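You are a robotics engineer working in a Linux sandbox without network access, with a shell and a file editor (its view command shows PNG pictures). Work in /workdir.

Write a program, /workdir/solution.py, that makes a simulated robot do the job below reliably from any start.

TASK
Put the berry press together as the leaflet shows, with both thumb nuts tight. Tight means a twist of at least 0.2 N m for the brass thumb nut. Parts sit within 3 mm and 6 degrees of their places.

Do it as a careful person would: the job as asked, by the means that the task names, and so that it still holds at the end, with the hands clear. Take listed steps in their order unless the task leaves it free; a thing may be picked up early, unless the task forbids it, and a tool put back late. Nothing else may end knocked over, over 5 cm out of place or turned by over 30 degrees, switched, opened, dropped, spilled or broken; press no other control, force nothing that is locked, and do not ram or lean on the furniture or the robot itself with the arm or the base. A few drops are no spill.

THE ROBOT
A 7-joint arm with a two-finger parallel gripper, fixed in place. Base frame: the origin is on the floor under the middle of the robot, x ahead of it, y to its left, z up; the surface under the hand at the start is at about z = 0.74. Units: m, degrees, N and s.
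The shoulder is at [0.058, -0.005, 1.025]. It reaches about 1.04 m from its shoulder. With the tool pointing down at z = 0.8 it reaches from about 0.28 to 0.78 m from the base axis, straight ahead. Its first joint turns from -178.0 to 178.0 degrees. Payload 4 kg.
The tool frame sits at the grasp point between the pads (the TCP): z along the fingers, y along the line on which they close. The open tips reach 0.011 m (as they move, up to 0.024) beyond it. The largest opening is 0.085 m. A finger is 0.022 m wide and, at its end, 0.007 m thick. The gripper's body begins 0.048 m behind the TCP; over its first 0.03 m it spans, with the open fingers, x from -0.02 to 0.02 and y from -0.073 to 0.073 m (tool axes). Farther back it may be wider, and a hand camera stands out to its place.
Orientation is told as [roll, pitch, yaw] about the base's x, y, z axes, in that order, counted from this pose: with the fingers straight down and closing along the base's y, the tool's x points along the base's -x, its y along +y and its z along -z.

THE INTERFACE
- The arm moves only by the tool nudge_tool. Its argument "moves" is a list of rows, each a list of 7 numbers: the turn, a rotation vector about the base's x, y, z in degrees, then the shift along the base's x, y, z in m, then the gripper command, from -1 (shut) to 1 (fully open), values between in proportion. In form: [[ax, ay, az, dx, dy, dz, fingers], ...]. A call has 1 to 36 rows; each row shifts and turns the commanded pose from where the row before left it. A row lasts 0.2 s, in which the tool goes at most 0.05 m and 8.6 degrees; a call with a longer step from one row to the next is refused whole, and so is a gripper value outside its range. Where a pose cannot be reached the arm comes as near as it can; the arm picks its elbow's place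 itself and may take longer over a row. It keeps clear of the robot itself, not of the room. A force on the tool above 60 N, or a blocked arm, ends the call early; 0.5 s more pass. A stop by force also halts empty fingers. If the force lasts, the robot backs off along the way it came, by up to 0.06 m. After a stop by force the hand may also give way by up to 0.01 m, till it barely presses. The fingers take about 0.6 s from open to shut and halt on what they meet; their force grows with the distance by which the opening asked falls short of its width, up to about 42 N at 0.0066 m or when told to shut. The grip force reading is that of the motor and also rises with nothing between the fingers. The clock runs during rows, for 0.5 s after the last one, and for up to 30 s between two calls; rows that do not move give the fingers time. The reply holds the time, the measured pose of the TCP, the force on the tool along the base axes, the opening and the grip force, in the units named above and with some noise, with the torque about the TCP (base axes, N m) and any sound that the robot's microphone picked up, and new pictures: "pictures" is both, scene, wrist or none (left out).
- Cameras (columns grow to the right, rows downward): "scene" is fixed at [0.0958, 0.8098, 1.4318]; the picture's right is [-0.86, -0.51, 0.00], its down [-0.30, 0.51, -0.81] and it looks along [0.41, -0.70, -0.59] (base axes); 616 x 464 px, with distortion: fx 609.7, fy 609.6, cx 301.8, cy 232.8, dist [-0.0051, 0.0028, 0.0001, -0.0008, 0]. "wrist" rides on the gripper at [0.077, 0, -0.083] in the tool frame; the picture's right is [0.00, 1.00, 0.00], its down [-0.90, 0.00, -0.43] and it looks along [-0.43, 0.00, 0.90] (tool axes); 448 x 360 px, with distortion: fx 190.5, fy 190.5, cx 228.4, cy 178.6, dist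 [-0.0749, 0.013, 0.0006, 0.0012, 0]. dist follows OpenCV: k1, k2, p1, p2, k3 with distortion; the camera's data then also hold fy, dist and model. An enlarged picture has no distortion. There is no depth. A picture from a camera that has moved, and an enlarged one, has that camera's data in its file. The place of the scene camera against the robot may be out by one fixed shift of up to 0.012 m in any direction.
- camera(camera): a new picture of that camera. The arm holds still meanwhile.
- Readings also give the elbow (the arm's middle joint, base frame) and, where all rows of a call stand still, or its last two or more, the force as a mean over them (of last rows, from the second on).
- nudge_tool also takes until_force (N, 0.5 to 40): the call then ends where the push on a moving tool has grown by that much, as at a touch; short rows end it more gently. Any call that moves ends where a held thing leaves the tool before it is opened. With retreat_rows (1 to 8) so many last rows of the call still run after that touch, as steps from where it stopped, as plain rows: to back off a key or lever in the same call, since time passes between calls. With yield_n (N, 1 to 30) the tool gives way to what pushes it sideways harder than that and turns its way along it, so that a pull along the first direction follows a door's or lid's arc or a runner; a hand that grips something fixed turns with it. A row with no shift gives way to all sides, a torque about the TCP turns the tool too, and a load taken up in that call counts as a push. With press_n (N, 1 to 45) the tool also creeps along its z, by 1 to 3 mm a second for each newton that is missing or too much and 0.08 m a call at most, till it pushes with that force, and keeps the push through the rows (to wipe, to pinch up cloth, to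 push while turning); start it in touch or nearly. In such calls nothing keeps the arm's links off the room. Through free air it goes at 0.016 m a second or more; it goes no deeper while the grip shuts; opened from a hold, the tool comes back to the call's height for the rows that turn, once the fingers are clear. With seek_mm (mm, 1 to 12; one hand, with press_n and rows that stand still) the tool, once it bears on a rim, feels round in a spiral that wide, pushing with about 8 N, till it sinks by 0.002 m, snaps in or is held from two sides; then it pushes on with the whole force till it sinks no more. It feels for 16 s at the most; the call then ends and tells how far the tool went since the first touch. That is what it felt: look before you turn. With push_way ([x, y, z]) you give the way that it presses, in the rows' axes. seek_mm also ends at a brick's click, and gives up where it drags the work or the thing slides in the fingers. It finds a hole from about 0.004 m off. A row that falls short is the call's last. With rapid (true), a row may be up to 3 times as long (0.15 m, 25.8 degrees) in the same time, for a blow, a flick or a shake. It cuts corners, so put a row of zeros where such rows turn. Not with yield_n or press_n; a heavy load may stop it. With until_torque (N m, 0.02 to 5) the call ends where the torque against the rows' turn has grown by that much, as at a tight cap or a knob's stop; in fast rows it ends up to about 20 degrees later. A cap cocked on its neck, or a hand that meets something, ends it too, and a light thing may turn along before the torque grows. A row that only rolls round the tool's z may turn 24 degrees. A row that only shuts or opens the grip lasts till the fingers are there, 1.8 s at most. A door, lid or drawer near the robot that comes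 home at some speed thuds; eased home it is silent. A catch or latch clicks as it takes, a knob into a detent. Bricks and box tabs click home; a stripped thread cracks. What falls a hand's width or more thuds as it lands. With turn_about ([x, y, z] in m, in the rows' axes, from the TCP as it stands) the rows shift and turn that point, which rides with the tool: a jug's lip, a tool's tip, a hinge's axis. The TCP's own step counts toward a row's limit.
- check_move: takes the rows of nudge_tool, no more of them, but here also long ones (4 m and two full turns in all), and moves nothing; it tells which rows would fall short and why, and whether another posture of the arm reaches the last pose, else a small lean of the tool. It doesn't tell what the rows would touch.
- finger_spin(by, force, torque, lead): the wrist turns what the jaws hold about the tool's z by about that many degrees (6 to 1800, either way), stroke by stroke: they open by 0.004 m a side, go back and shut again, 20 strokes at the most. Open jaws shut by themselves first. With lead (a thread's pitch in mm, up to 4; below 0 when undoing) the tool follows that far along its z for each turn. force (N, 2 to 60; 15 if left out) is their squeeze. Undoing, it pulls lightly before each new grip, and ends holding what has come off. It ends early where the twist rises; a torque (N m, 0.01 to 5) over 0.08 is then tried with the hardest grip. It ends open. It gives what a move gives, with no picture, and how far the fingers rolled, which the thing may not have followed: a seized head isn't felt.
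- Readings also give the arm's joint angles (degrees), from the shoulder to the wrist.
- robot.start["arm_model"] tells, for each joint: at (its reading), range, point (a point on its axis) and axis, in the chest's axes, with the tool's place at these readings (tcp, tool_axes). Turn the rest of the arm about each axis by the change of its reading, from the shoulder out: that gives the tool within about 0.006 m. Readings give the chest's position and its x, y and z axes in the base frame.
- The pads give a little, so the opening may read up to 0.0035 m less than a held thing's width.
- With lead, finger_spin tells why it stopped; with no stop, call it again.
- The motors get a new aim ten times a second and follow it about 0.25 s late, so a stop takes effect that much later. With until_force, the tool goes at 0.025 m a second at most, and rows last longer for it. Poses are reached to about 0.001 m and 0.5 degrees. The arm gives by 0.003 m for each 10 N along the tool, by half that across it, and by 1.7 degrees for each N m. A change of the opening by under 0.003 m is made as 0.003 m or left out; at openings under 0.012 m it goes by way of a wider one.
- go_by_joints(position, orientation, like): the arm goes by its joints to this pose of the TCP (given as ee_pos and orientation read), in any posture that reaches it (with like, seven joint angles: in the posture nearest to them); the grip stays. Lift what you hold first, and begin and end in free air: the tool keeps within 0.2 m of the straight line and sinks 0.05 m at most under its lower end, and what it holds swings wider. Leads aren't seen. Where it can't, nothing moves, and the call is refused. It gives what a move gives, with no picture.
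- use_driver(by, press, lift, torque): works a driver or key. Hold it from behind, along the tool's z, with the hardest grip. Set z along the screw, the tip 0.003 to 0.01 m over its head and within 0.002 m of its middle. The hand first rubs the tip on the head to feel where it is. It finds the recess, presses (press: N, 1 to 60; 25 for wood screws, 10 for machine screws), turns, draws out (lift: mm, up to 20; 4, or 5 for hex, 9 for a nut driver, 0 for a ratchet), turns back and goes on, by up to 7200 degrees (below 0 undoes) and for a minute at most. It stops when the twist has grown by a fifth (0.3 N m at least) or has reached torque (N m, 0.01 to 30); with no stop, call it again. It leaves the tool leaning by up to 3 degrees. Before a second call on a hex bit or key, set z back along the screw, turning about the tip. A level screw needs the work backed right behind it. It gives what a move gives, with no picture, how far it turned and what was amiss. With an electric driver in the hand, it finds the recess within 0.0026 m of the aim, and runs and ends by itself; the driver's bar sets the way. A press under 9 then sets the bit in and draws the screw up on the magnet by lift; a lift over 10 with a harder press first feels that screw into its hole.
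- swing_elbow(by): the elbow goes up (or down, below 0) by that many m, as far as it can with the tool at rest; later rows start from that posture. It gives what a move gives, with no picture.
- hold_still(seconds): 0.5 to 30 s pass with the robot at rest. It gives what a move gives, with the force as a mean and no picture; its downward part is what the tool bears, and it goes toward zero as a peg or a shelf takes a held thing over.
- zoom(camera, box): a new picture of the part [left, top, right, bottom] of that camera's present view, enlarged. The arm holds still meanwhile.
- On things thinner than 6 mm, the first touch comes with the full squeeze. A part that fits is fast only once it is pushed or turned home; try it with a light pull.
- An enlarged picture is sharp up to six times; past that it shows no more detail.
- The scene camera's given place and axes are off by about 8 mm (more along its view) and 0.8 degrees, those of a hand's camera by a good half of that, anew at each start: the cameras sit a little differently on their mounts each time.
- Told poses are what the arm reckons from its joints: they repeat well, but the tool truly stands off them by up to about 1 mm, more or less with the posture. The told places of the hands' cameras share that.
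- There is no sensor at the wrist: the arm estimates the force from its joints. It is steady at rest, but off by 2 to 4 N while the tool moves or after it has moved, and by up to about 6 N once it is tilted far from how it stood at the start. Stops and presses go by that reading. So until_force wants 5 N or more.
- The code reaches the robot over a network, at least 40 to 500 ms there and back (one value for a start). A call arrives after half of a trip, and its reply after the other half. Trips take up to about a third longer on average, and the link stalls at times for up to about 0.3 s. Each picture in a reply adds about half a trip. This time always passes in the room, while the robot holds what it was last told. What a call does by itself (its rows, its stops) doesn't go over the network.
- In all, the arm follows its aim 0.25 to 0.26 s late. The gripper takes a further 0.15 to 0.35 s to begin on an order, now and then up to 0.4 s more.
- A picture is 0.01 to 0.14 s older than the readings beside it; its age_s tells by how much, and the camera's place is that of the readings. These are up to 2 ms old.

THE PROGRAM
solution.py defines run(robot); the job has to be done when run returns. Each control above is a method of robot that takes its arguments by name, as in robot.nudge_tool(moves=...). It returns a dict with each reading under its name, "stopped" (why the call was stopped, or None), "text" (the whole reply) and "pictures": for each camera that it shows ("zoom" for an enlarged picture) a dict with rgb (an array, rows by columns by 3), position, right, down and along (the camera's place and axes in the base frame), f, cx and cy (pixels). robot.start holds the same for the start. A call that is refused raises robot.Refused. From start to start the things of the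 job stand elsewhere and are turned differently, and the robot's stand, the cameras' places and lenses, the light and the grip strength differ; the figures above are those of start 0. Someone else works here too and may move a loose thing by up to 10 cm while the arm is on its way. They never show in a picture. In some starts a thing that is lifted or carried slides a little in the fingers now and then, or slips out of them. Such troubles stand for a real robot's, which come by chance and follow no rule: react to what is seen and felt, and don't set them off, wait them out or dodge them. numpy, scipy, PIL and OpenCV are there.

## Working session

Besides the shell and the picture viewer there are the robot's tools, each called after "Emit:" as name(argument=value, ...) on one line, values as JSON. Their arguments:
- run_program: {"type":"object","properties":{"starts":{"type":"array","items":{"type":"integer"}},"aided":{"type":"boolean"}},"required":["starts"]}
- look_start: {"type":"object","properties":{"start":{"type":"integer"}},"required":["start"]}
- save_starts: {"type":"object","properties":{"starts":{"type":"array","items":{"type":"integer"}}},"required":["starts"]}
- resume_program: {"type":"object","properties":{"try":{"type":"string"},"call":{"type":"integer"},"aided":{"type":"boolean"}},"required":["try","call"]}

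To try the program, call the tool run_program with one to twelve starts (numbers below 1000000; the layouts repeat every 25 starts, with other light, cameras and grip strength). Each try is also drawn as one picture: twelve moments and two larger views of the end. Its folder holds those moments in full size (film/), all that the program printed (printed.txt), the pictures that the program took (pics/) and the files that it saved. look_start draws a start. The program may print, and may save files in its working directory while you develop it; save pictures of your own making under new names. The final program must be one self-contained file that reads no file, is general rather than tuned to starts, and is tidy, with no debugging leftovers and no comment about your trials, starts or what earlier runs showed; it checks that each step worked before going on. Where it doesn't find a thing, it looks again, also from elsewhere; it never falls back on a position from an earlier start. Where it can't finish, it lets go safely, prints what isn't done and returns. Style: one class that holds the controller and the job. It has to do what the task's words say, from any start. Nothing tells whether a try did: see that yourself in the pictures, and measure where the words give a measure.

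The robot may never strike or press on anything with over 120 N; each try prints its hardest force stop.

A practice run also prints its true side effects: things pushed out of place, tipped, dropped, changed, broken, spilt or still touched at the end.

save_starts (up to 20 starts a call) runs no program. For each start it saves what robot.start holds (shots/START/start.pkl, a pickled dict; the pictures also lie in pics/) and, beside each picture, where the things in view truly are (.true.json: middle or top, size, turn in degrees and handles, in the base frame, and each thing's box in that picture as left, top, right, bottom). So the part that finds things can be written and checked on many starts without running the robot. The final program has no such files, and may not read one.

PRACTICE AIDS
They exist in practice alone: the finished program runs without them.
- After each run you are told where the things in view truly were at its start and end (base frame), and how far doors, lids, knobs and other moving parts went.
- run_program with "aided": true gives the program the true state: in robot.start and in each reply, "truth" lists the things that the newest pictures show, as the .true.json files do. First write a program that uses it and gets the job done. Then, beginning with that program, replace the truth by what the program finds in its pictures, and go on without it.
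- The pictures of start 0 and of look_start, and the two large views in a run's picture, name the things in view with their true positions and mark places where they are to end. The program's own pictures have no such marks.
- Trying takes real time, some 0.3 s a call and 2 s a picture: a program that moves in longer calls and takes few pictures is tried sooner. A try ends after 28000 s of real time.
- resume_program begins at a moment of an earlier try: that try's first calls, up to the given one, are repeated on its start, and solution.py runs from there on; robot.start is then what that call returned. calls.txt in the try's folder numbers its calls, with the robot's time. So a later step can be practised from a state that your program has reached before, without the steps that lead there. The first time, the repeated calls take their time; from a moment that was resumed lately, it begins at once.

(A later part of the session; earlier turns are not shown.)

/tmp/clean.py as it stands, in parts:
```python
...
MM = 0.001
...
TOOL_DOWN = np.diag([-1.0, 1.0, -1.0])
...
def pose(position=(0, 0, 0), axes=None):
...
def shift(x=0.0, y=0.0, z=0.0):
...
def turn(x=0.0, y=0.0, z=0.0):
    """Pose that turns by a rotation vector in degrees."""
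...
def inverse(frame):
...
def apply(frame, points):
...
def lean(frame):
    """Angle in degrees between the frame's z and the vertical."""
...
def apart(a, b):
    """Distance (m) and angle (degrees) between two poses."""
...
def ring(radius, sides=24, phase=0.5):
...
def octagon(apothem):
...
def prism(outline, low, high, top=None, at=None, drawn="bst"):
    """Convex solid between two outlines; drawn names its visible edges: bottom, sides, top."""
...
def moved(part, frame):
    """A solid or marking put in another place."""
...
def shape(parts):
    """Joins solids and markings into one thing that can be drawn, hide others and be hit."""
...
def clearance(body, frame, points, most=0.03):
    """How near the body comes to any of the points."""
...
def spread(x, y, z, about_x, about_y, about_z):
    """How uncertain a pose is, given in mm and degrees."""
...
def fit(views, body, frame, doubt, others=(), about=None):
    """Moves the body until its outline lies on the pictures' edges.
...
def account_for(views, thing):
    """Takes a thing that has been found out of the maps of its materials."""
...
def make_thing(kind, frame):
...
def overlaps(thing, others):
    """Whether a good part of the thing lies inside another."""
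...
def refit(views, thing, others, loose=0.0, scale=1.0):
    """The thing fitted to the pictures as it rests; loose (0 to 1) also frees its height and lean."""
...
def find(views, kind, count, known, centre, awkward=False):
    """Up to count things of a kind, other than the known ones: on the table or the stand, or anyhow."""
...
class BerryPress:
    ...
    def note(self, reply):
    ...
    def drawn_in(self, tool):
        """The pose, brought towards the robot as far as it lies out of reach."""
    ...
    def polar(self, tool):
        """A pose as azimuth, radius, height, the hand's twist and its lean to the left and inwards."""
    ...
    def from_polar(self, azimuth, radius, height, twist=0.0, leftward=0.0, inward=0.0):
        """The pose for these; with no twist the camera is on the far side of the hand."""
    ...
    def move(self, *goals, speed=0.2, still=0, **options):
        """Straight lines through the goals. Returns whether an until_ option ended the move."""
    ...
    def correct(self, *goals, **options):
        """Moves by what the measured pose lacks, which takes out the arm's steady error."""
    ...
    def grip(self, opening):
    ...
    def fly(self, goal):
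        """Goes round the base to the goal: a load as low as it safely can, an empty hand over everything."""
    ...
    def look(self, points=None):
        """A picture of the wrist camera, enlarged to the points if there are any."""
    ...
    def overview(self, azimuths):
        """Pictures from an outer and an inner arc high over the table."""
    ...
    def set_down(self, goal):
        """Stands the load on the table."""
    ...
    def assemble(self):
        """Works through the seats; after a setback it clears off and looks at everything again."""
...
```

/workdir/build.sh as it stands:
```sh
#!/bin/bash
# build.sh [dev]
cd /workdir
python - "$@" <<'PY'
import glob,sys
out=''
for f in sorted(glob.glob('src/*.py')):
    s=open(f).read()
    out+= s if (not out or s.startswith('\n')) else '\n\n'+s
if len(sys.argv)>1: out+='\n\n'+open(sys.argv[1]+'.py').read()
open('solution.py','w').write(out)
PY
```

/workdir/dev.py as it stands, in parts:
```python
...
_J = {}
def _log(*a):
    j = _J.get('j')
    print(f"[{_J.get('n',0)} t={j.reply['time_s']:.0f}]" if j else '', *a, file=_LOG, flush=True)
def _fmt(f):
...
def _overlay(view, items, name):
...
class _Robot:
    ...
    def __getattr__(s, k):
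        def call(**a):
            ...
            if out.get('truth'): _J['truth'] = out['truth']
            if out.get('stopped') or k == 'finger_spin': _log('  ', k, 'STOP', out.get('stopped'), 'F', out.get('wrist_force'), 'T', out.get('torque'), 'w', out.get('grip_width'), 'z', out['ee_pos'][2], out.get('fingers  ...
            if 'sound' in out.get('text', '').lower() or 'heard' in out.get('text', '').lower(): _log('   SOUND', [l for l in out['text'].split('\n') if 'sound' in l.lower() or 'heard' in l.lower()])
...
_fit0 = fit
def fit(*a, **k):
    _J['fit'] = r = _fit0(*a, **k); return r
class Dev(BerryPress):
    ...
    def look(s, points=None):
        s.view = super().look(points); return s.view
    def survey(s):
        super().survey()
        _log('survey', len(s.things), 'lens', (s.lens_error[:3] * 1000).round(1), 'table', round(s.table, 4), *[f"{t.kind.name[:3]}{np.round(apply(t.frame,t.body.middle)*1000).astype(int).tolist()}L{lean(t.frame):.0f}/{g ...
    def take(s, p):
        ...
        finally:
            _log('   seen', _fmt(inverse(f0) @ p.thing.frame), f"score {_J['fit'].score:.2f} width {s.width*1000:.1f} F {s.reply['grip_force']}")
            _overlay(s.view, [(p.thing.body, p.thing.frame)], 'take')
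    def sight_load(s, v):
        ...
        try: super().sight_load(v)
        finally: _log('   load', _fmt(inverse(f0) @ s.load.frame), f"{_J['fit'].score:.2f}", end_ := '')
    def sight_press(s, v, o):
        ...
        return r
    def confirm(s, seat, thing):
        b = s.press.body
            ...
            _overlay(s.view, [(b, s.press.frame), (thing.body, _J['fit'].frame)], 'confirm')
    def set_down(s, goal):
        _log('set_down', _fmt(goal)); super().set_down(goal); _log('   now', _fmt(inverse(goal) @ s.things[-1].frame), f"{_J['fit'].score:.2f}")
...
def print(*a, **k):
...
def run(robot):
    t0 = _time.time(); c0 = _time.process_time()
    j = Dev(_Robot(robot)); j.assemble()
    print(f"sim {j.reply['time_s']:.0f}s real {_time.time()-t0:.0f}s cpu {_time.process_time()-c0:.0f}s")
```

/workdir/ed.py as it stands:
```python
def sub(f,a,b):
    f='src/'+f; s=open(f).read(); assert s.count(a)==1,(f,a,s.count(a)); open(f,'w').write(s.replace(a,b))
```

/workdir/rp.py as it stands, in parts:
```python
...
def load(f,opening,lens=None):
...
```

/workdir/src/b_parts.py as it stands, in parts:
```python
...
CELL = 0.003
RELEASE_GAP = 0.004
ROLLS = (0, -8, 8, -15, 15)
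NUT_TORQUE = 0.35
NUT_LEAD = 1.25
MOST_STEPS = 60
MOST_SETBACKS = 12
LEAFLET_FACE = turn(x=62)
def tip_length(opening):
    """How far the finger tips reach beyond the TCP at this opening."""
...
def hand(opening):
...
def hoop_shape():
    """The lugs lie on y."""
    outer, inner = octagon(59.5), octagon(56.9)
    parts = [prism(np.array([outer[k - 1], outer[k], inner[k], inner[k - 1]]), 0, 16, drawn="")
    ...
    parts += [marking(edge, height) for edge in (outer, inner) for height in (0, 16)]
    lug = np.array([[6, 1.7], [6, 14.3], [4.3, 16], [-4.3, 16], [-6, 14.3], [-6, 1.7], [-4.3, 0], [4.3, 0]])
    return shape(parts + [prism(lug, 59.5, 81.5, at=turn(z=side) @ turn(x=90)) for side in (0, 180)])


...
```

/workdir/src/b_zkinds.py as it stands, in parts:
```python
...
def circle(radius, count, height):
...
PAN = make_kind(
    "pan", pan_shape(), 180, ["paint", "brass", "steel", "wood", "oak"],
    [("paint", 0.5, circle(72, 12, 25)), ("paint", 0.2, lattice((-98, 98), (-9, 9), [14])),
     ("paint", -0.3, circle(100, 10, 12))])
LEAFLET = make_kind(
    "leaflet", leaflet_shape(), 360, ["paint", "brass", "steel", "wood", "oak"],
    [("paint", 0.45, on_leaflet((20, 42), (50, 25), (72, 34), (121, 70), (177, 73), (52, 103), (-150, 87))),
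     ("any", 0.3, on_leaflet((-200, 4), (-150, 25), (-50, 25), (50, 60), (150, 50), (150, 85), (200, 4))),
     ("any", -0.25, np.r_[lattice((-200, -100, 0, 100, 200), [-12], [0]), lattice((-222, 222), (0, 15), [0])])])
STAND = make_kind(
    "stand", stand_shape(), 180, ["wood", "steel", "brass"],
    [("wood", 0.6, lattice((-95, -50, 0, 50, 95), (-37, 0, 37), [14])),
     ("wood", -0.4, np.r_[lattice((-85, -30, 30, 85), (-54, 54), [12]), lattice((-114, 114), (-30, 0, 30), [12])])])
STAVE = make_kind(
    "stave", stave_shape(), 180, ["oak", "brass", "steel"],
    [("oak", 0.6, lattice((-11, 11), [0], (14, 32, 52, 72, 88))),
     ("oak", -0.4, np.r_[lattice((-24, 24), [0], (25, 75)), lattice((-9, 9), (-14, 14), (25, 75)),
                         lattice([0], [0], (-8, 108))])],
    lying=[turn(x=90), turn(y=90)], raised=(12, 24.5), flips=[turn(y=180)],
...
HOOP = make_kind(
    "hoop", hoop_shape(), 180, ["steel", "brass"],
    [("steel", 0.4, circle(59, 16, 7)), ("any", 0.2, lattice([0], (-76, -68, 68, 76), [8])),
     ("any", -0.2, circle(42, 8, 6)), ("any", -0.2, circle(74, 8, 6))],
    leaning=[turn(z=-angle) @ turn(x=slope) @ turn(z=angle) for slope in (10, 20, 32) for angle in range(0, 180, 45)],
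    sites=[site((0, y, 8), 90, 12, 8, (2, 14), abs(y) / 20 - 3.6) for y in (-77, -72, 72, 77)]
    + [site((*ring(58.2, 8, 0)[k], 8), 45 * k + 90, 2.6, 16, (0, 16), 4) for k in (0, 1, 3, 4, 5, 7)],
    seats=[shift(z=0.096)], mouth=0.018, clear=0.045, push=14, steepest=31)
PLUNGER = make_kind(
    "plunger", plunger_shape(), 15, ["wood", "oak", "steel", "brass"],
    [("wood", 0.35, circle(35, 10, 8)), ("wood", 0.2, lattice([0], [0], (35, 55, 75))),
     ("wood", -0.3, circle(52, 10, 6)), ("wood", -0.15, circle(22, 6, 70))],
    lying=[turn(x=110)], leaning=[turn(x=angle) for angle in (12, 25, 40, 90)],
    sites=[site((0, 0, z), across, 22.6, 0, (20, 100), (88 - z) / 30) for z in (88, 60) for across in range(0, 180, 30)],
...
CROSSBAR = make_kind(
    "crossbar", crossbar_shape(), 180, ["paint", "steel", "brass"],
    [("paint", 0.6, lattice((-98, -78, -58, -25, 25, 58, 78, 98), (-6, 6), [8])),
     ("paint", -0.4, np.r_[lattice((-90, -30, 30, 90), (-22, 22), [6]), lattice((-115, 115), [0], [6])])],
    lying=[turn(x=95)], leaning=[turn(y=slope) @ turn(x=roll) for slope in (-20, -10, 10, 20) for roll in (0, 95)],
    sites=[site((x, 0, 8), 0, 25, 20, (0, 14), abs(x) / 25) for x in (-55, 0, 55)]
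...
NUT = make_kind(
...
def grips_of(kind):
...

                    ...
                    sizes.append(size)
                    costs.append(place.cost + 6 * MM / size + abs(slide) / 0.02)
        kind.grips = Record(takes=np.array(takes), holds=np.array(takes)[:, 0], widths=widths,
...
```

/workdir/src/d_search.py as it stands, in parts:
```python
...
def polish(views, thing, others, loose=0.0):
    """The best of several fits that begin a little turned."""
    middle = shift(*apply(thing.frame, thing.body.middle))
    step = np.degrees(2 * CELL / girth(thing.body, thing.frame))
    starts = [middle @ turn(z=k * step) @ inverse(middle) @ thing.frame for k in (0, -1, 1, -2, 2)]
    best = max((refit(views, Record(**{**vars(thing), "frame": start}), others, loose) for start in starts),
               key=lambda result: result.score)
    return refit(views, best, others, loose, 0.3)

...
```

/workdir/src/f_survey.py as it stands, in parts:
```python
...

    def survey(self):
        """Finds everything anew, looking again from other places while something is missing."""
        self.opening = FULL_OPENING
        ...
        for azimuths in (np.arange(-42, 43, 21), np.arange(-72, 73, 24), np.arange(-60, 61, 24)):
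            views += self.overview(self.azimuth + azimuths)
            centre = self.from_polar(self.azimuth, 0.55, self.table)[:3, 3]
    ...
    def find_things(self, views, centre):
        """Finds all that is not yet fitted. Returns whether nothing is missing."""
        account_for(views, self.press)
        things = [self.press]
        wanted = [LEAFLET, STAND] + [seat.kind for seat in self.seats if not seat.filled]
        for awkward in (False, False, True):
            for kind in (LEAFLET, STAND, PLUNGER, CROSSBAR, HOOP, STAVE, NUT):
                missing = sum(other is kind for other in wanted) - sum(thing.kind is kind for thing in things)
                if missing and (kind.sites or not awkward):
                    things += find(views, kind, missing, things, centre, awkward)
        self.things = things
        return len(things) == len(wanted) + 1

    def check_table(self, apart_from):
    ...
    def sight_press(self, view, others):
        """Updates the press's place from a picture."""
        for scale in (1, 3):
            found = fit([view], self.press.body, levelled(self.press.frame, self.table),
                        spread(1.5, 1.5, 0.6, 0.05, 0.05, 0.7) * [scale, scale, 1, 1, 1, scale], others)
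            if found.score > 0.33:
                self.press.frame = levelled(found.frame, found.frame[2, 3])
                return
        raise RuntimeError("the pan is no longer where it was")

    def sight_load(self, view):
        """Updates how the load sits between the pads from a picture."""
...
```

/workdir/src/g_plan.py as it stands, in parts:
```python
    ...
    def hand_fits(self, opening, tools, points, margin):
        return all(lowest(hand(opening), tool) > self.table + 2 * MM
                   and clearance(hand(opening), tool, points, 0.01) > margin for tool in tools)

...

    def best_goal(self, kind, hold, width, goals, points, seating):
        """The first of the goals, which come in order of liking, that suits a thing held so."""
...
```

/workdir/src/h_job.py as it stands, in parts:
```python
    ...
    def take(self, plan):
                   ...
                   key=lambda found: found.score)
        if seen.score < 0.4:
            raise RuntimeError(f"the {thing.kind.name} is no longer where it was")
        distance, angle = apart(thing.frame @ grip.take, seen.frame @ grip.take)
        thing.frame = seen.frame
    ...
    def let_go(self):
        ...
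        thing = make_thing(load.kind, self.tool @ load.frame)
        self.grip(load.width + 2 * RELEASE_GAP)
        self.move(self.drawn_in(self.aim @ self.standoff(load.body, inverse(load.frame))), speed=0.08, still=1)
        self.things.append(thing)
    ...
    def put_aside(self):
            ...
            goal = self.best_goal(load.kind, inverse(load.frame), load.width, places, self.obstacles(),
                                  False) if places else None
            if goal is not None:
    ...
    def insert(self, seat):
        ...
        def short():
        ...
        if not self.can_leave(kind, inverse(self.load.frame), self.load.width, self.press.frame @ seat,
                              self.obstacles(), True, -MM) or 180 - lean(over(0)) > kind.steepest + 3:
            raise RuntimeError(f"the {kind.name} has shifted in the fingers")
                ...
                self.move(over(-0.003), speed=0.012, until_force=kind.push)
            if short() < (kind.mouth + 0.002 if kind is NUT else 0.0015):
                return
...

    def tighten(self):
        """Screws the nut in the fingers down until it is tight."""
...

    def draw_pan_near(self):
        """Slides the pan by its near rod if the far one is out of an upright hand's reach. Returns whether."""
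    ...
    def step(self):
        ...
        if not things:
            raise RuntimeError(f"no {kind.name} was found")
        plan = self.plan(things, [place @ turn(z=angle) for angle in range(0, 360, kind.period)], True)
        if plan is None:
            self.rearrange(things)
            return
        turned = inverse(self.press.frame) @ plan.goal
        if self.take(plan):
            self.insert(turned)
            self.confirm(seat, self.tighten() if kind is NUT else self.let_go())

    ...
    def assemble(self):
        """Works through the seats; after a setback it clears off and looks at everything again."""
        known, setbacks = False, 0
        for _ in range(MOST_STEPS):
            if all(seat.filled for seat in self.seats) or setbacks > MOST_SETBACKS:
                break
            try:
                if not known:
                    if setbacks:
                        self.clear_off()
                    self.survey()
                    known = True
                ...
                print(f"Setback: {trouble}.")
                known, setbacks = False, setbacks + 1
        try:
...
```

```bash
cd /workdir && grep -h "confirm" runs/01[56]*/log.txt | awk '{print $4,$NF}' | sort | awk '{a[$1]=a[$1]" "$2} END{for(k in a) print k,a[k]}'; python - <<'E'
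from ed import sub
sub('b_parts.py','''    outer, inner = octagon(59.5), octagon(56.9)''','''    outer, inner = octagon(59.9), octagon(57.5)''')
sub('b_parts.py','''    lug = np.array([[6, 1.7], [6, 14.3], [4.3, 16], [-4.3, 16], [-6, 14.3], [-6, 1.7], [-4.3, 0], [4.3, 0]])
    return shape(parts + [prism(lug, 59.5, 81.5, at=turn(z=side) @ turn(x=90)) for side in (0, 180)])''',
'''    lug = np.array([[6, 1.9], [6, 14.2], [4.2, 16], [-4.2, 16], [-6, 14.2], [-6, 1.9], [-4.2, 0.1], [4.2, 0.1]])
    for side in (0, 180):
        at = turn(z=side) @ turn(x=90)
        parts += [prism(lug, 59.9, 80.2, at=at, drawn="st"),
                  prism(lug, 80.2, 82, np.clip(lug, [-4.2, 1.9], [4.2, 14.2]), at=at, drawn="st")]
    return shape(parts)''')
sub('b_parts.py','''NUT_TORQUE = 0.35
''','''TIGHT = 0.23
''')
sub('b_parts.py','''MOST_STEPS = 60
MOST_SETBACKS = 12''','''MOST_STEPS = 80
MOST_SETBACKS = 6''')
sub('b_zkinds.py','''["paint", "brass", "steel", "wood", "oak"],
    [("paint", 0.5, circle(72''','''["paint", "brass", "steel"],
    [("paint", 0.5, circle(72''')
sub('b_zkinds.py','''                    costs.append(place.cost + 6 * MM / size + abs(slide) / 0.02)''',
'''                    unseen = apply(inverse(takes[-1][0]), kind.body.middle)[0] < -0.045
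                    costs.append(place.cost + 6 * MM / size + abs(slide) / 0.02 + 1.2 * unseen)''')
sub('b_zkinds.py','ring(58.2, 8, 0)[k], 8), 45 * k + 90, 2.6','ring(58.7, 8, 0)[k], 8), 45 * k + 90, 2.4')

sub('f_survey.py','''        account_for(views, self.press)
        things = [self.press]
        wanted = [LEAFLET, STAND] + [seat.kind for seat in self.seats if not seat.filled]
        for awkward in (False, False, True):
            for kind in (LEAFLET, STAND, PLUNGER, CROSSBAR, HOOP, STAVE, NUT):
                missing = sum(other is kind for other in wanted) - sum(thing.kind is kind for thing in things)
                if missing and (kind.sites or not awkward):
                    things += find(views, kind, missing, things, centre, awkward)
        self.things = things
        return len(things) == len(wanted) + 1
''','''        def missing(kind):
            return sum(other is kind for other in wanted) - sum(thing.kind is kind for thing in self.things)

        account_for(views, make_thing(PAN, self.press.frame))
        for seat in self.seats:
            if seat.filled:
                account_for(views, make_thing(seat.kind, self.press.frame @ seat.frame))
        self.things = [self.press]
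        wanted = [LEAFLET, STAND] + [seat.kind for seat in self.seats if not seat.filled]
        for awkward in (False, False, True):
            if awkward and missing(wanted[2]):
                self.things += self.search_seats(wanted[2])[:missing(wanted[2])]
            for kind in (LEAFLET, STAND, PLUNGER, CROSSBAR, HOOP, STAVE, NUT):
                if missing(kind) and (kind.sites or not awkward):
                    self.things += find(views, kind, missing(kind), self.things, centre, awkward)
        return len(self.things) == len(wanted) + 1

    def view_press(self):
        """Close pictures of the press from two sides."""
        azimuth, radius = self.polar(self.press.frame @ pose(axes=TOOL_DOWN))[:2]
        views = []
        for twist in (-60, 60):
            self.fly(self.drawn_in(self.from_polar(azimuth, radius, self.table + 0.3, twist) @ shift(-0.03)))
            views.append(self.look(apply(self.press.frame, self.press.body.corners)))
        return views

    def search_seats(self, kind):
        """Things of a kind that sit in or on their seats without having been counted as fitted."""
        views = self.view_press()
        found = []
        for seat in self.seats:
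            if seat.kind is kind and not seat.filled:
                frames = [self.press.frame @ seat.frame @ shift(z=part * kind.mouth) for part in (0, 0.5, 1)]
                found.append(max((refit(views, make_thing(kind, frame), self.things, 1.0, scale)
                                  for frame in frames for scale in (0.5, 1.5)), key=lambda seen: seen.score))
        return [seen for seen in sorted(found, key=lambda seen: -seen.score)
                if seen.score > 0.48 and not overlaps(seen, self.things[1:])]
''')
sub('f_survey.py','''        for scale in (1, 3):
            found = fit([view], self.load.body, view.tool @ self.load.frame,
                        spread(2, 0.4, 1.5, 0.6, 3, 0.6) * [scale, 1, scale, 1, scale, 1],
                        self.things, view.tool @ shift(z=0.012))
            if found.score > 0.4:
                self.load.frame = inverse(view.tool) @ found.frame
                return
        raise RuntimeError(f"the {self.load.kind.name} cannot be made out in the fingers")
''','''        steady, slid = (fit([view], self.load.body, view.tool @ self.load.frame,
                            spread(2, 0.4, 1.5, 0.6, 2.5, 0.6) * [scale, 1, scale, 1, scale, 1],
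                            self.things, view.tool @ shift(z=0.012)) for scale in (1, 3))
        found = slid if slid.score > steady.score + 0.01 else steady
        if found.score < 0.4:
            raise RuntimeError(f"the {self.load.kind.name} cannot be made out in the fingers")
        self.load.frame = inverse(view.tool) @ found.frame
''')
sub('f_survey.py','''    def survey(self):
        """Finds everything anew, looking again from other places while something is missing."""''','''    def survey(self, offset):
        """Finds everything anew, looking again from other places while something is missing."""''')
sub('f_survey.py','self.overview(self.azimuth + azimuths)','self.overview(self.azimuth + offset + azimuths)')

sub('g_plan.py','''self.table + 2 * MM
                   and clearance(hand(opening)''','''self.table + min(margin, 2 * MM)
                   and clearance(hand(opening)''')
sub('g_plan.py','def best_goal(self, kind, hold, width, goals, points, seating):','def best_goal(self, kind, hold, width, goals, points, seating, margin=2 * MM):')
sub('g_plan.py','''self.table + 2 * MM
                    and self.can_leave(kind, hold, width, goals[k], points, seating)):''','''self.table + margin
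                    and self.can_leave(kind, hold, width, goals[k], points, seating, margin)):''')

sub('h_job.py','''self.grip(load.width + 2 * RELEASE_GAP)
        self.move(self.drawn_in(self.aim @''','''self.grip(max(self.opening, load.width + 2 * RELEASE_GAP))
        self.move(self.drawn_in(self.aim @''')
sub('h_job.py','''                                  False) if places else None''','''                                  False, -2 * MM) if places else None''')
sub('h_job.py','180 - lean(over(0)) > kind.steepest + 3:','180 - lean(over(0)) > 1.35 * kind.steepest:')
sub('h_job.py','if short() < (kind.mouth + 0.002 if kind is NUT else 0.0015):','if short() < (kind.mouth + 0.002 if kind is NUT else 0.006):')
s=open('src/h_job.py').read()
a=s.index('    def tighten(self):'); b=s.index('    def draw_pan_near')
s=s[:a]+'''    def spin(self, by, torque):
        """Turns the nut between the fingers, which end open. Returns whether it bore the torque."""
        self.note(self.robot.finger_spin(by=by, force=15, torque=torque, lead=NUT_LEAD))
        self.aim, self.opening = self.tool, self.width
        return "torque asked" in (self.reply["stopped"] or "")

    def tighten(self, nut):
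        """Screws a nut that sits on its stud down until it is tight."""
        def around(height):
            azimuth, radius, foot = self.polar(nut.frame @ pose(axes=TOOL_DOWN))[:3]
            return self.drawn_in(self.from_polar(azimuth, radius, foot + tip_length(0.027) + 0.003 + height))

        self.opening = 0.042
        self.fly(around(0.045))
        self.sight_seated(nut)
        self.correct(around(0.017), around(0), speed=0.1, until_force=14)
        if apart(self.tool, around(0))[0] > 0.004:
            raise RuntimeError("the fingers met something on the way to the nut")
        if not any(self.spin(720, TIGHT) for _ in range(5)):
            raise RuntimeError("the nut did not come tight")
        self.spin(120, 2 * TIGHT)
        self.move(*[self.drawn_in(shift(z=height) @ self.aim) for height in (0.017, 0.05)], speed=0.08, still=1)

    def sight_seated(self, thing):
        """Measures the press and a thing that was left on it in one picture."""
        view = self.look(np.r_[apply(thing.frame, thing.body.corners), thing.frame[:3, 3] + circle(50, 8, 0)])
        self.sight_press(view, [other for other in self.things if other is not self.press])
        seen = max((refit([view], thing, self.things, 1.0, scale) for scale in (0.4, 1)), key=lambda seen: seen.score)
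        if seen.score < 0.42:
            raise RuntimeError(f"the {thing.kind.name} cannot be made out on the press")
        thing.frame = seen.frame

    def sits_in(self, seat, thing, height=0.0):
        """Whether the thing is in the seat, or no more than this height straight above it."""
        x, y, z = apply(inverse(self.press.frame @ seat.frame) @ thing.frame, thing.body.middle) - thing.body.middle
        return np.hypot(x, y) < 0.003 and -0.003 < z < height + 0.0025 and lean(thing.frame) < 5 + height / 0.003

    def finish(self, seat, thing):
        """Tightens a nut, then looks whether the thing is in its seat and if so counts it as part of the press."""
        if thing.kind is NUT:
            self.tighten(thing)
        thing.frame = self.press.frame @ seat.frame
        self.sight_seated(thing)
        if not self.sits_in(seat, thing):
            raise RuntimeError(f"the {thing.kind.name} does not sit in its place")
        seat.filled = True
        self.things = [other for other in self.things if other is not thing]
        parts = [moved(part, seat.frame) for part in thing.body.parts]
        if thing.kind is HOOP or thing.kind is PLUNGER:  # they have play, so their edges do not tell where the pan is
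            parts = [Record(**{**vars(part), "edges": part.edges[:0]}) for part in parts]
        self.press.body = shape(self.press.body.parts + parts)

'''+s[b:]
open('src/h_job.py','w').write(s)
sub('h_job.py','''            raise RuntimeError(f"no {kind.name} was found")
''','''            raise RuntimeError(f"no {kind.name} was found")
        for other, thing in itertools.product(self.seats, things):
            if other.kind is kind and not other.filled and self.sits_in(other, thing, 0.012 * (kind is NUT)):
                self.view_press()
                self.finish(other, thing)
                return
''')
sub('h_job.py','''            self.confirm(seat, self.tighten() if kind is NUT else self.let_go())''','''            if kind is NUT:
                self.spin(240, TIGHT)
            self.finish(seat, self.let_go())''')
sub('h_job.py','''        known, setbacks = False, 0
        for _ in range(MOST_STEPS):
            if all(seat.filled for seat in self.seats) or setbacks > MOST_SETBACKS:
                break
            try:
                if not known:
                    if setbacks:
                        self.clear_off()
                    self.survey()''','''        known, setbacks = False, []
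        for _ in range(MOST_STEPS):
            filled = sum(seat.filled for seat in self.seats)
            if filled == len(self.seats) or setbacks.count(filled) >= MOST_SETBACKS:
                break
            try:
                if not known:
                    if setbacks:
                        self.clear_off()
                    self.survey((0, 7, -7)[len(setbacks) % 3])''')
sub('h_job.py','''                known, setbacks = False, setbacks + 1''','''                known = False
                setbacks.append(filled)''')
E
```

```text
crossbar  0.53 0.56 0.63
nut  0.69 0.70 0.71 0.71
plunger  0.64 0.66 0.68 0.72
hoop  0.60 0.65 0.65 0.67
stave  0.63 0.65 0.66 0.67 0.67 0.67 0.68 0.68 0.69 0.69 0.69 0.69 0.69 0.70 0.70 0.70 0.70 0.70 0.71 0.71 0.71 0.72 0.72 0.72 0.72 0.72 0.73 0.73 0.73 0.74 0.74 0.76
```

```bash
cd /workdir && python - <<'E'
s=open('dev.py').read()
a=s.index('    def confirm(s, seat, thing):'); b=s.index('    def set_down(s, goal):')
s=s[:a]+'''    def sight_seated(s, thing):
        f0 = thing.frame
        try: super().sight_seated(thing)
        finally:
            _log('   seated', thing.kind.name, _fmt(inverse(f0) @ thing.frame), f"z {(thing.frame[2,3]-s.press.frame[2,3])*1000:.1f} {_J['best']:.2f}")
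            _overlay(s.view, [(s.press.body, s.press.frame), (thing.body, thing.frame)], 'confirm')
    def search_seats(s, kind):
        r = super().search_seats(kind); _log('search_seats', [(_fmt(inverse(s.press.frame) @ t.frame), round(t.score, 2)) for t in r]); return r
    def next_seat(s):
        keep = s.seats
        s.seats = [x for x in keep if x.kind.name not in SKIP]
        try:
            if all(x.filled for x in s.seats): raise _Done()
            return super().next_seat()
        finally: s.seats = keep
'''+s[b:]
s=s.replace("def survey(s):\n        super().survey()","def survey(s, o):\n        super().survey(o)")
s=s.replace("    _J['fit'] = r = _fit0(*a, **k); return r","    _J['fit'] = r = _fit0(*a, **k); _J['best'] = max(_J.get('prev', 0), r.score); _J['prev'] = r.score; return r\nclass _Done(Exception): pass")
s=s.replace("""f"score {_J['fit'].score:.2f} width""","""f"score {_J['best']:.2f} width""").replace("""f"{_J['fit'].score:.2f}", end_ := '')""","""f"{_J['best']:.2f}")""")
s=s.replace("    j = Dev(_Robot(robot)); j.assemble()\n","    j = Dev(_Robot(robot))\n    try: j.assemble()\n    except _Done: j.clear_off(); print('done (partial)')\n")
s=s.replace("t={j.reply['time_s']:.0f}]","t={j.reply['time_s']:.0f} r={_time.time()-_T0:.0f}]").replace("_J = {}\n","_J = {}\n_T0 = _time.time()\nSKIP = ()\n")
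s=s.replace("        s.view = super().look(points); return s.view","""        s.view = v = super().look(points)
        import pickle
        pickle.dump(dict(png=cv2.imencode('.jpg', v.rgb, [1, 97])[1], view={k: x for k, x in vars(v).items() if k != 'rgb'}, lens=s.lens_error, table=s.table,
                         things=[(t.kind.name, t.frame) for t in s.things], load=s.load and (s.load.kind.name, s.load.frame), filled=[x.filled for x in s.seats]), open(f"s{_J['n']:04d}.pkl", 'wb'))
        return v""")
s=s.replace("out.get('stopped'), 'F'","str(out.get('stopped'))[:48], 'F'")
open('dev.py','w').write(s)
open('exp.py','w').write(s.replace("SKIP = ()","SKIP = ('oak','stave','hoop','plunger')")+'''

_t0 = Dev.spin
def _spin(s, by, torque):
    def one(by, torque):
        r = _t0(s, by, torque); _log('      ask', by, torque, r, s.reply['text'][:60] if 0 else ''); return r
    if by == 120 and not _J.get('did'):
        _J['did'] = 1
        _log(s.reply['text'])
        for t in (0.2, 0.23, 0.26, 0.29, 0.32, 0.26, 0.23): one(40, t)
        _log(s.reply['text'])
    if by == 720 and _J.get('did'):
        _J['k'] = _J.get('k', 0) + 1
        if _J['k'] == 1: one(180, 0.09); one(180, 0.05)
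    return one(by, torque)
Dev.spin = _spin
''')
E
./build.sh exp && cat src/[a-h]*.py > /tmp/clean.py && python -c "import solution" && rm -f log.txt && timeout 500 python sim.py 1 2 3 2>&1 | grep -i "hoop\|crossbar\|error\|no way" | cut -c1-160
```

```text
AttributeError: 'NoneType' object has no attribute 'frame'
```

```bash
cd /workdir && cat sim.py
```

```text
# offline dry run of the planner on surveyed layouts
from dbg import *
KINDS={k.name:k for k in (PAN,LEAFLET,STAND)+PARTS}
class Fake:
    Refused=KeyError
    def __init__(s,n): s.start=pickle.load(open(f'shots/{n}/start.pkl','rb'))
class Dry(BerryPress):
    def move(self,*goals,**o):
        for g in goals:
            self.aim=self.tool=g; j=self.posture(g)
            if self.overreach(g)>0.001 or j[3]>143 or abs(j[6])>172 or j[5]>118 or j[5]<5: self.log.append(f'!reach{j.round().astype(int).tolist()}')
        return False
    def take(self,p):
        t=p.thing.frame@p.grip.take; self.opening=self.width=p.grip.width+2*p.gap
        self.fly(t@self.standoff(p.thing.body,p.grip.hold)); self.move(t)
        self.log.append(f'{p.thing.kind.name[:2]}:w{p.grip.width*1000:.0f}t{180-lean(t):.0f}'+(f'r{np.degrees(np.arcsin(t[2,1])):.0f}' if abs(t[2,1])>.05 else '')+f'z{p.grip.hold[2,3]*1000:.0f}'+('g5' if p.gap<.006 else ''))
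        self.things=[o for o in self.things if o is not p.thing]; self.width=p.grip.width; self.opening=0
        self.load=Record(kind=p.thing.kind,body=p.thing.body,width=self.width,frame=inverse(p.grip.hold)); return True
    def grip(self,o): self.opening=o; self.width=max(o,0.014)
    def set_down(self,g):
        self.fly(self.holding_at(g,0.02)); self.move(self.holding_at(g)); self.log.append(f'>park{lean(g):.0f}/t{180-lean(self.tool):.0f}'); self.let_go()
    def insert(self,seat):
        self.fly(self.holding_at(self.press.frame@seat,self.load.kind.clear)); self.move(self.holding_at(self.press.frame@seat))
    def tighten(self): return self.let_go()
    def confirm(self,seat,thing):
        seat.filled=True; self.things=[o for o in self.things if o is not thing]
        self.press.body=shape(self.press.body.parts+[moved(p,seat.frame) for p in thing.body.parts])
    def check_table(self,a): self.log.append('drag')
    def look(self,p=None): return None
    def sight_press(self,*a): pass
def dry(s,edit=None):
    j=Dry(Fake(s)); j.log=[]; j.things=[make_thing(KINDS[n],f) for n,f in pickle.load(open(f'v/things{s}.pkl','rb'))]; j.press=j.things[0]
    if edit: edit(j)
    j.table_top=cv2.convexHull(np.concatenate([apply(t.frame,t.body.corners) for t in j.things])[:,:2].astype(np.float32))
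    t0=time.time()
    try:
        for i in range(25):
            if all(x.filled for x in j.seats): break
            j.step()
    except RuntimeError as e: j.log.append('FAIL '+str(e))
    print(s,f'{time.time()-t0:.0f}s',*[x for i,x in enumerate(j.log) if not(x[0]=='!' and j.log[i-1][0]=='!')])
BerryPress.step.__globals__['polish']=lambda v,t,o: t
if __name__=='__main__':
    for s in map(int,sys.argv[1:]): dry(s)
```

```bash
cd /workdir && python - <<'E'
s=open('sim.py').read()
s=s.replace("    def tighten(self): return self.let_go()\n    def confirm(self,seat,thing):","    def spin(self,*a): return True\n    def sight_seated(self,t): pass\n    def correct(self,*g,**o): return self.move(*g)\n    def finish(self,seat,thing):\n        if thing.kind is NUT: self.tighten(thing)")
open('sim.py','w').write(s)
E
head -5 dbg.py; ./build.sh; timeout 550 python sim.py 0 1 2 3 5 6 8 9 10 14 16 17 18 2>&1 | cut -c1-420; ./build.sh exp
```

```text
import pickle,sys,glob,time
open('/tmp/all.py','w').write(''.join(open(f).read()+'\n' for f in sorted(glob.glob('/workdir/src/*.py')))); exec(compile(open('/tmp/all.py').read(),'/tmp/all.py','exec'))
from mont import mont
def draw(view,items,k=2,crop=False,colour=(255,255,0),im=None):
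    im=cv2.resize(view.rgb[...,::-1],None,fx=k,fy=k,interpolation=cv2.INTER_CUBIC).copy() if im is None else im; allp=[]
0 9s st:w34t0z85 st:w34t0z85 st:w14t0z86 st:w14t0z86 st:w14t0z91 st:w14t0z80 st:w14t15z90 st:w14t15z90 ho:w12t0z27 pl:w23t15z96 cr:w25t15z29 nu:w27t0z27 nu:w27t0z27
1 8s st:w34t0z85 st:w34t0z85 st:w14t0z80 st:w14t0z86 st:w14t0z86 st:w14t0z86 st:w14t0z86 st:w14t15z90 ho:w12t0z27 pl:w23t0z96 cr:w25t30z31 nu:w27t0z27 nu:w27t30z32 >park0/t30 nu:w27t0z27
2 18s !reach[5, 14, 0, 93, 0, 73, 175] st:w34t0z85 st:w34t0z85 st:w14t0z80 st:w14t0z86 st:w14t0z86 st:w14t0z86 st:w14t15z80 st:w14t15z36 >park90/t15 st:w14t60z101 ho:w12t0z27 pl:w23t0z96 cr:w25t15z29 nu:w27t0z27 nu:w27t15z30 >park0/t15 nu:w27t0z27
3 7s drag st:w34t0z85 st:w34t0z90 st:w14t0z86 st:w14t0z86 st:w14t0z80 st:w14t0z80 st:w14t15z94 st:w14t0z86 ho:w12t0z27 pl:w23t0z96 cr:w25t15z29 nu:w27t0z27 nu:w27t0z27
5 7s st:w34t0z85 st:w34t0z90 st:w14t0z86 st:w14t0z86 st:w14t0z80 st:w14t0z80 st:w14t15z90 st:w34t0z72 >park90/t0 st:w34t30z69 >park0/t60 st:w14t0z86 ho:w12t0z27 pl:w23t0z96 cr:w25t15z29 nu:w27t0z27 nu:w27t0z27
6 6s !reach[6, 12, 0, 88, 0, 79, 174] st:w34t0z85 st:w34t0z85 st:w14t0z86 st:w14t0z86 st:w14t0z86 st:w14t0z80 st:w14t0z86 st:w14t0z86 ho:w12t0z30 pl:w23t0z96 cr:w25t15r15z34 nu:w27t0z27 nu:w27t0z27
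8 8s st:w34t0z85 st:w34t0z85 st:w14t0z80 st:w14t0z86 st:w14t0z86 st:w14t0z86 st:w14t8r-8z86 st:w34t0z72 >park90/t0 st:w34t45z76 >park0/t45 st:w14t0z80 ho:w12t0z30 pl:w23t15z96 cr:w25t15z29 nu:w27t0z27 nu:w27t0z27
9 8s st:w34t0z85 st:w34t0z85 st:w14t0z80 st:w14t0z86 st:w14t0z86 st:w14t0z86 st:w14t0z86 st:w34t0z56 >park90/t0 st:w34t30z85 >park0/t60 st:w14t0z80 ho:w12t0z30 pl:w23t0z96 cr:w25t15z29 nu:w27t0z27 nu:w27t0z27
10 10s drag st:w34t0z85 st:w34t0z85 st:w14t0z86 st:w14t0z86 st:w14t15z80g5 st:w14t8r-8z80 st:w14t60r4z101 !reach[-9, 60, 0, 25, -11, 118, -33] st:w34t15z66 >park90/t15 st:w34t30z54 >park0/t60 st:w14t0z86 ho:w12t0z27 pl:w23t15z96 cr:w25t0z27 nu:w27t0z27 nu:w27t0z27
14 9s st:w34t0z85 st:w34t0z90 st:w14t0z86 st:w14t0z86 st:w14t0z80 st:w14t15z80 st:w14t15z90 st:w14t8r-8z86 ho:w12t0z27 pl:w23t0z96 cr:w25t0z30 nu:w27t0z27 nu:w27t0z27
16 6s !reach[5, 12, 0, 86, 0, 82, 175] st:w34t0z85 st:w34t0z85 st:w14t0z91 st:w14t0z86 st:w14t0z86 st:w14t0z86 st:w14t0z86 st:w34t31r7z70 >park0/t60 !reach[56, 60, 0, 52, 33, 118, 36] st:w14t0z80 ho:w12t0z30 pl:w23t0z96 cr:w25t30z31 nu:w27t0z27 nu:w27t0z27
17 9s drag st:w34t0z85 st:w34t0z85 st:w14t0z86 st:w14t0z86 st:w14t0z91 st:w14t0z80 st:w14t0z86 st:w14t15z90g5 ho:w12t0z27 pl:w23t0z96 cr:w25t15z29 nu:w27t0z27 nu:w27t15z29 >park0/t15 nu:w27t0z27
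18 9s drag st:w34t0z85 st:w34t0z85 st:w14t0z86 st:w14t0z86 st:w14t0z80 st:w14t0z80 st:w14t15z90 st:w34t30z78 >park0/t30 st:w14t0z86 ho:w12t0z27 pl:w23t15z96 cr:w25t0z27 nu:w27t0z27 nu:w27t15z29 >park0/t15 nu:w27t0z27
```

Emit:
run_program(starts=[1])

```text
start 1: the program ran to its end; ended at 730 s after 143 calls; force stops 0; side effects: none; picture: runs/017_start1/film.png
truly, at the start (base frame, m): press pan middle [0.433, -0.5, 0.824], turned -139.0 degrees; oak stave middle [0.643, -0.349, 0.79], turned -100.0 degrees; oak stave middle [0.578, -0.171, 0.79], turned 128.0 degrees; oak stave middle [0.518, -0.194, 0.79], turned 5.0 degrees; oak stave middle [0.661, -0.289, 0.79], turned -72.0 degrees; oak stave middle [0.672, -0.159, 0.79], turned 59.0 degrees; oak stave middle [0.585, -0.534, 0.79], turned -90.0 degrees; oak stave middle [0.713, -0.265, 0.79], turned 48.0 degrees; oak stave middle [0.281, -0.435, 0.79], turned 121.0 degrees; steel hoop middle [0.223, -0.689, 0.748], turned 127.0 degrees; wooden plunger middle [0.41, -0.266, 0.791], turned -142.0 degrees; crossbar middle [0.359, -0.824, 0.769], turned 114.0 degrees; brass thumb nut middle [0.097, -0.65, 0.747], turned -144.0 degrees; brass thumb nut middle [0.239, -0.841, 0.747], turned 116.0 degrees
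truly, at the end (base frame, m): press pan middle [0.433, -0.5, 0.824], turned -139.0 degrees; oak stave middle [0.643, -0.349, 0.79], turned -100.0 degrees; oak stave middle [0.578, -0.171, 0.79], turned 128.0 degrees; oak stave middle [0.518, -0.194, 0.79], turned 5.0 degrees; oak stave middle [0.661, -0.289, 0.79], turned -72.0 degrees; oak stave middle [0.672, -0.159, 0.79], turned 59.0 degrees; oak stave middle [0.585, -0.534, 0.79], turned -90.0 degrees; oak stave middle [0.713, -0.265, 0.79], turned 48.0 degrees; oak stave middle [0.281, -0.435, 0.79], turned 121.0 degrees; steel hoop middle [0.223, -0.689, 0.748], turned 127.0 degrees; wooden plunger middle [0.41, -0.266, 0.791], turned -142.0 degrees; crossbar middle [0.438, -0.507, 0.915], turned 41.0 degrees; brass thumb nut middle [0.369, -0.567, 0.907], turned -135.0 degrees; brass thumb nut middle [0.509, -0.448, 0.907], turned -148.0 degrees; stave stand middle [0.586, -0.262, 0.752], turned -135.0 degrees; press leaflet middle [0.673, -0.704, 0.873], turned -128.0 degrees
[34] Setback: the crossbar is no longer where it was.
[143] done (partial)
[143] sim 730s real 580s cpu 43s
```

```bash
cd /workdir && cut -c1-260 runs/017_start1/log.txt | grep -v "  at \|  press "
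```

```text
[31 t=44 r=40] survey 16 lens [0.1 2.3 4.5] table 0.7399 pan[439, -506, 824]L0/0.46 lea[675, -704, 873]L0/0.71 sta[586, -261, 752]L0/0.55 plu[410, -265, 790]L0/0.58 cro[355, -815, 769]L0/0.43 hoo[223, -688, 747]L0/0.54 sta[644, -348, 789]L0/0.59 sta[673, -157,
[31 t=44 r=40] take crossbar (355.2,-814.8,739.6 r[-0.0, 0.0, 114.0]) w25 tilt15 roll-0 q7 5 gap9 hold [61.  0. 29.]
[34 t=67 r=48]    seen (0.0,0.0,0.0 r[0.0, 0.0, 0.0]) score 0.67 width 42.8 F 0.1
[34 t=67 r=48] PRINT Setback: the crossbar is no longer where it was.
[34 t=67 r=48] clear_off
[56 t=93 r=78] survey 16 lens [0.1 2.3 4.5] table 0.7399 pan[439, -506, 824]L0/0.52 lea[675, -705, 873]L0/0.70 sta[586, -261, 752]L0/0.54 plu[410, -265, 790]L0/0.58 cro[359, -823, 768]L0/0.59 hoo[223, -688, 748]L0/0.54 sta[644, -348, 789]L0/0.60 sta[672, -158,
[56 t=93 r=78] take crossbar (359.2,-823.3,739.4 r[0.0, -0.0, 114.5]) w25 tilt30 roll-0 q7 8 gap9 hold [13.  0. 31.]
[61 t=121 r=88]    seen (0.5,0.0,0.5 r[-0.0, 0.0, -0.1]) score 0.59 width 26.0 F 22.5
[61 t=121 r=88] insert (0.0,0.0,146.0 r[0.0, 0.0, 0.0])
[63 t=128 r=93]    load (-1.1,0.8,0.0 r[0.3, -0.0, -0.1]) 0.61
[65 t=130 r=95]    load (0.1,0.2,0.4 r[-0.0, -0.1, 0.1]) 0.62
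[73 t=140 r=101]    seated crossbar (0.9,0.0,0.0 r[0.2, 0.3, -0.1]) z 146.0 0.59
[73 t=140 r=101] take nut (96.9,-649.3,740.2 r[0.0, -0.0, 23.6]) w27 tilt0 roll-0 q7 -10 gap9 hold [ 0.  0. 27.]
[78 t=149 r=106]    seen (-0.1,0.3,0.1 r[-0.0, -0.0, 4.8]) score 0.73 width 28.1 F 22.0
[78 t=149 r=106] insert (-92.0,0.0,160.0 r[0.0, 0.0, 15.0])
[80 t=156 r=111]    load (0.3,-0.3,0.5 r[-0.5, 0.2, 0.0]) 0.70
[82 t=158 r=113]    load (-0.2,-0.5,0.5 r[-0.3, 0.3, -0.0]) 0.71
[86 t=161 r=131]    finger_spin STOP None F [-1.5, 0.0, -0.4] T [-0.04, -0.49, 0.0] w 0.0417 z 0.9342 240.0
[86 t=181 r=131]       ask 240 0.23 False 
[90 t=187 r=134]    seated nut (0.1,1.0,0.6 r[-0.6, -0.7, -5.5]) z 167.4 0.70
[92 t=189 r=177]    finger_spin STOP None F [-1.1, 0.2, 1.4] T [0.04, -0.21, -0.03] w 0.0417 z 0.9327 720.0
[92 t=248 r=177]       ask 720 0.23 False 
[93 t=248 r=223]    finger_spin STOP None F [-2.3, -0.2, -0.6] T [0.04, -0.5, -0.02] w 0.0417 z 0.93 720.0
[93 t=307 r=223]       ask 720 0.23 False 
[94 t=307 r=260]    finger_spin STOP the twist at the wrist rose to the torque asked  F [-1.5, -0.5, -1.0] T [0.19, -0.36, -0.09] w 0.0417 z 0.9278 466.0
[94 t=350 r=260]       ask 720 0.23 True 
[94 t=350 r=260] time_s: 350.4
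ee_pos: [0.3685, -0.568, 0.9278]
orientation: [0.1, -1.6, 44.9]
wrist_force: [-1.5, -0.5, -1.0]
mean force: [-1.44, -0.12, -0.83]
torque: [0.19, -0.36, -0.09]
grip_width: 0.0417
grip_force: 0.0
joint angles: [-55.1, 53.8, 21.4, 44.4, -18.6, 84.9, -64.9]
elbow: [0.2499, -0.283, 1.271]
chest position: [-0.0, 0.0, 1.0249]
chest axes: [[1.0, 0.0, 0.0], [0.0, 1.0, 0.0], [0.0, 0.0, 1.0]]
fingers rolled: 466.0
strokes: 5
stopped: the twist at the wrist rose to the torque asked for
[95 t=350 r=270]    finger_spin STOP the twist at the wrist rose to the torque asked  F [-3.4, 0.1, -0.5] T [0.18, -0.8, -0.09] w 0.0417 z 0.9278 0.0
[95 t=362 r=270]       ask 40 0.2 True 
[96 t=362 r=280]    finger_spin STOP the twist at the wrist rose to the torque asked  F [-1.2, 1.2, 0.1] T [-0.08, -0.36, -0.11] w 0.0417 z 0.9278 1.0
[96 t=374 r=280]       ask 40 0.23 True 
[97 t=374 r=289]    finger_spin STOP the twist at the wrist rose to the torque asked  F [-2.1, -0.1, -0.3] T [0.02, -0.46, -0.09] w 0.042 z 0.9277 1.0
[97 t=385 r=289]       ask 40 0.26 True 
[98 t=385 r=295]    finger_spin STOP None F [-2.2, 1.6, -1.1] T [-0.07, -0.5, -0.1] w 0.0423 z 0.9275 40.0
[98 t=392 r=295]       ask 40 0.29 False 
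[99 t=392 r=308]    finger_spin STOP None F [-2.0, 1.8, 0.0] T [-0.19, -0.54, -0.08] w 0.0432 z 0.9281 40.0
[99 t=406 r=308]       ask 40 0.32 False 
[100 t=406 r=322]    finger_spin STOP the twist at the wrist rose to the torque asked  F [-0.3, 0.6, 0.0] T [-0.1, -0.25, -0.08] w 0.042 z 0.9283 1.0
[100 t=424 r=322]       ask 40 0.26 True 
[101 t=424 r=331]    finger_spin STOP the twist at the wrist rose to the torque asked  F [-2.5, 0.0, -0.9] T [-0.02, -0.62, -0.03] w 0.042 z 0.9284 1.0
[101 t=436 r=331]       ask 40 0.23 True 
[101 t=436 r=331] time_s: 435.6
ee_pos: [0.3688, -0.5675, 0.9284]
orientation: [0.1, -1.4, 12.5]
wrist_force: [-2.5, 0.0, -0.9]
mean force: [-2.42, -0.06, -0.88]
torque: [-0.02, -0.62, -0.03]
grip_width: 0.042
grip_force: 0.1
joint angles: [-52.8, 53.4, 27.3, 46.4, -23.1, 83.9, -95.1]
elbow: [0.2609, -0.274, 1.2729]
chest position: [-0.0, 0.0, 1.0249]
chest axes: [[1.0, 0.0, 0.0], [0.0, 1.0, 0.0], [0.0, 0.0, 1.0]]
fingers rolled: 1.0
strokes: 2
stopped: the twist at the wrist rose to the torque asked for
[102 t=436 r=345]    finger_spin STOP None F [-2.9, 1.3, 0.3] T [0.02, -0.73, -0.04] w 0.042 z 0.9284 120.0
[102 t=452 r=345]       ask 120 0.46 False 
[104 t=454 r=346]    seated nut (-0.2,0.1,0.7 r[0.7, 1.0, -7.1]) z 161.5 0.66
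[104 t=454 r=346] take nut (238.8,-840.6,739.6 r[0.0, -0.0, 0.3]) w27 tilt30 roll-0 q7 -20 gap9 hold [ 0.  5. 32.]
[109 t=465 r=351]    seen (-0.2,0.5,-0.3 r[0.0, 0.0, -1.6]) score 0.65 width 27.5 F 22.7
[109 t=465 r=351] set_down (202.2,-552.0,739.9 r[0.0, 0.0, 60.0])
[111 t=469 r=356]    load (0.9,-0.2,-0.1 r[1.0, -0.2, 0.0]) 0.71
[116 t=475 r=359]    now (-0.2,0.0,-0.1 r[0.0, -0.0, 7.6]) 0.72
[116 t=475 r=359] take nut (202.1,-552.1,739.9 r[0.0, -0.0, 67.6]) w27 tilt0 roll0 q7 -7 gap9 hold [ 0.  0. 27.]
[121 t=483 r=363]    seen (0.3,-0.2,0.2 r[-0.0, 0.0, -4.1]) score 0.73 width 27.5 F 23.1
[121 t=483 r=363] insert (92.0,-0.0,160.0 r[0.0, 0.0, 60.0])
[123 t=491 r=371]    load (0.2,-0.7,-1.9 r[-0.5, 0.6, 0.0]) 0.70
[125 t=493 r=372]    load (-0.1,0.0,0.4 r[-0.1, 0.2, 0.0]) 0.70
[129 t=496 r=392]    finger_spin STOP None F [-1.7, 0.5, 0.9] T [-0.04, -0.47, -0.11] w 0.0417 z 0.9354 240.0
[129 t=516 r=392]       ask 240 0.23 False 
[133 t=522 r=395]    seated nut (1.2,1.5,0.5 r[-1.4, -1.1, -2.1]) z 167.1 0.68
[135 t=524 r=413]    finger_spin STOP None F [-1.3, 1.1, -0.2] T [0.02, -0.38, -0.03] w 0.0417 z 0.9345 180.0
[135 t=544 r=413]       ask 180 0.09 False 
[136 t=544 r=433]    finger_spin STOP None F [-0.3, -0.1, -0.6] T [0.09, -0.29, -0.1] w 0.0417 z 0.9336 180.0
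[136 t=566 r=433]       ask 180 0.05 False 
[137 t=566 r=484]    finger_spin STOP None F [-2.3, 0.0, 0.4] T [0.04, -0.54, -0.15] w 0.0417 z 0.9312 720.0
[137 t=626 r=484]       ask 720 0.23 False 
[138 t=626 r=532]    finger_spin STOP None F [-2.2, 0.4, 0.1] T [-0.05, -0.36, -0.1] w 0.0417 z 0.9282 720.0
[138 t=676 r=532]       ask 720 0.23 False 
[139 t=676 r=556]    finger_spin STOP the twist at the wrist rose to the torque asked  F [-1.6, 0.2, 0.3] T [0.12, -0.51, 0.03] w 0.0417 z 0.9284 119.0
[139 t=702 r=556]       ask 720 0.23 True 
[140 t=702 r=579]    finger_spin STOP None F [-2.4, -0.9, 0.4] T [0.24, -0.51, -0.07] w 0.0417 z 0.9282 120.0
[140 t=726 r=579]       ask 120 0.46 False 
[142 t=728 r=580]    seated nut (0.0,-0.5,0.4 r[-0.8, -1.3, 1.3]) z 161.4 0.71
[142 t=728 r=580] clear_off
[143 t=730 r=581] PRINT done (partial)
[143 t=730 r=581] PRINT sim 730s real 580s cpu 43s
```

```bash
cd /workdir && python - <<'E'
from ed import sub
sub('b_parts.py','TIGHT = 0.23','TIGHT = 0.215')
sub('h_job.py','-0.003 < z < height + 0.0025','-0.003 < z < height + 0.0035')
sub('d_search.py','''    """The best of several fits that begin a little turned."""''','''    """The best of several fits that begin a little turned or shifted."""''')
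sub('d_search.py','''for k in (0, -1, 1, -2, 2)]
''','''for k in (0, -1, 1, -2, 2)]
    longest = np.eye(3)[np.argmax(thing.body.high - thing.body.low)]
    starts += [shift(*(thing.frame[:3, :3] @ longest)[:2] * k * CELL) @ thing.frame for k in (-3, 3)]
''')
sub('h_job.py','''        if seen.score < 0.4:
            raise RuntimeError(f"the {thing.kind.name} is no longer where it was")
        distance''','''        if seen.score < 0.45:
            seen = polish([view], thing, others, askew)
        if seen.score < 0.4:
            raise RuntimeError(f"the {thing.kind.name} is no longer where it was")
        distance''')
E
sed -i "s/^SKIP = ()/SKIP = ('nut',)/" dev.py; ./build.sh dev
```

```text
(no output)
```

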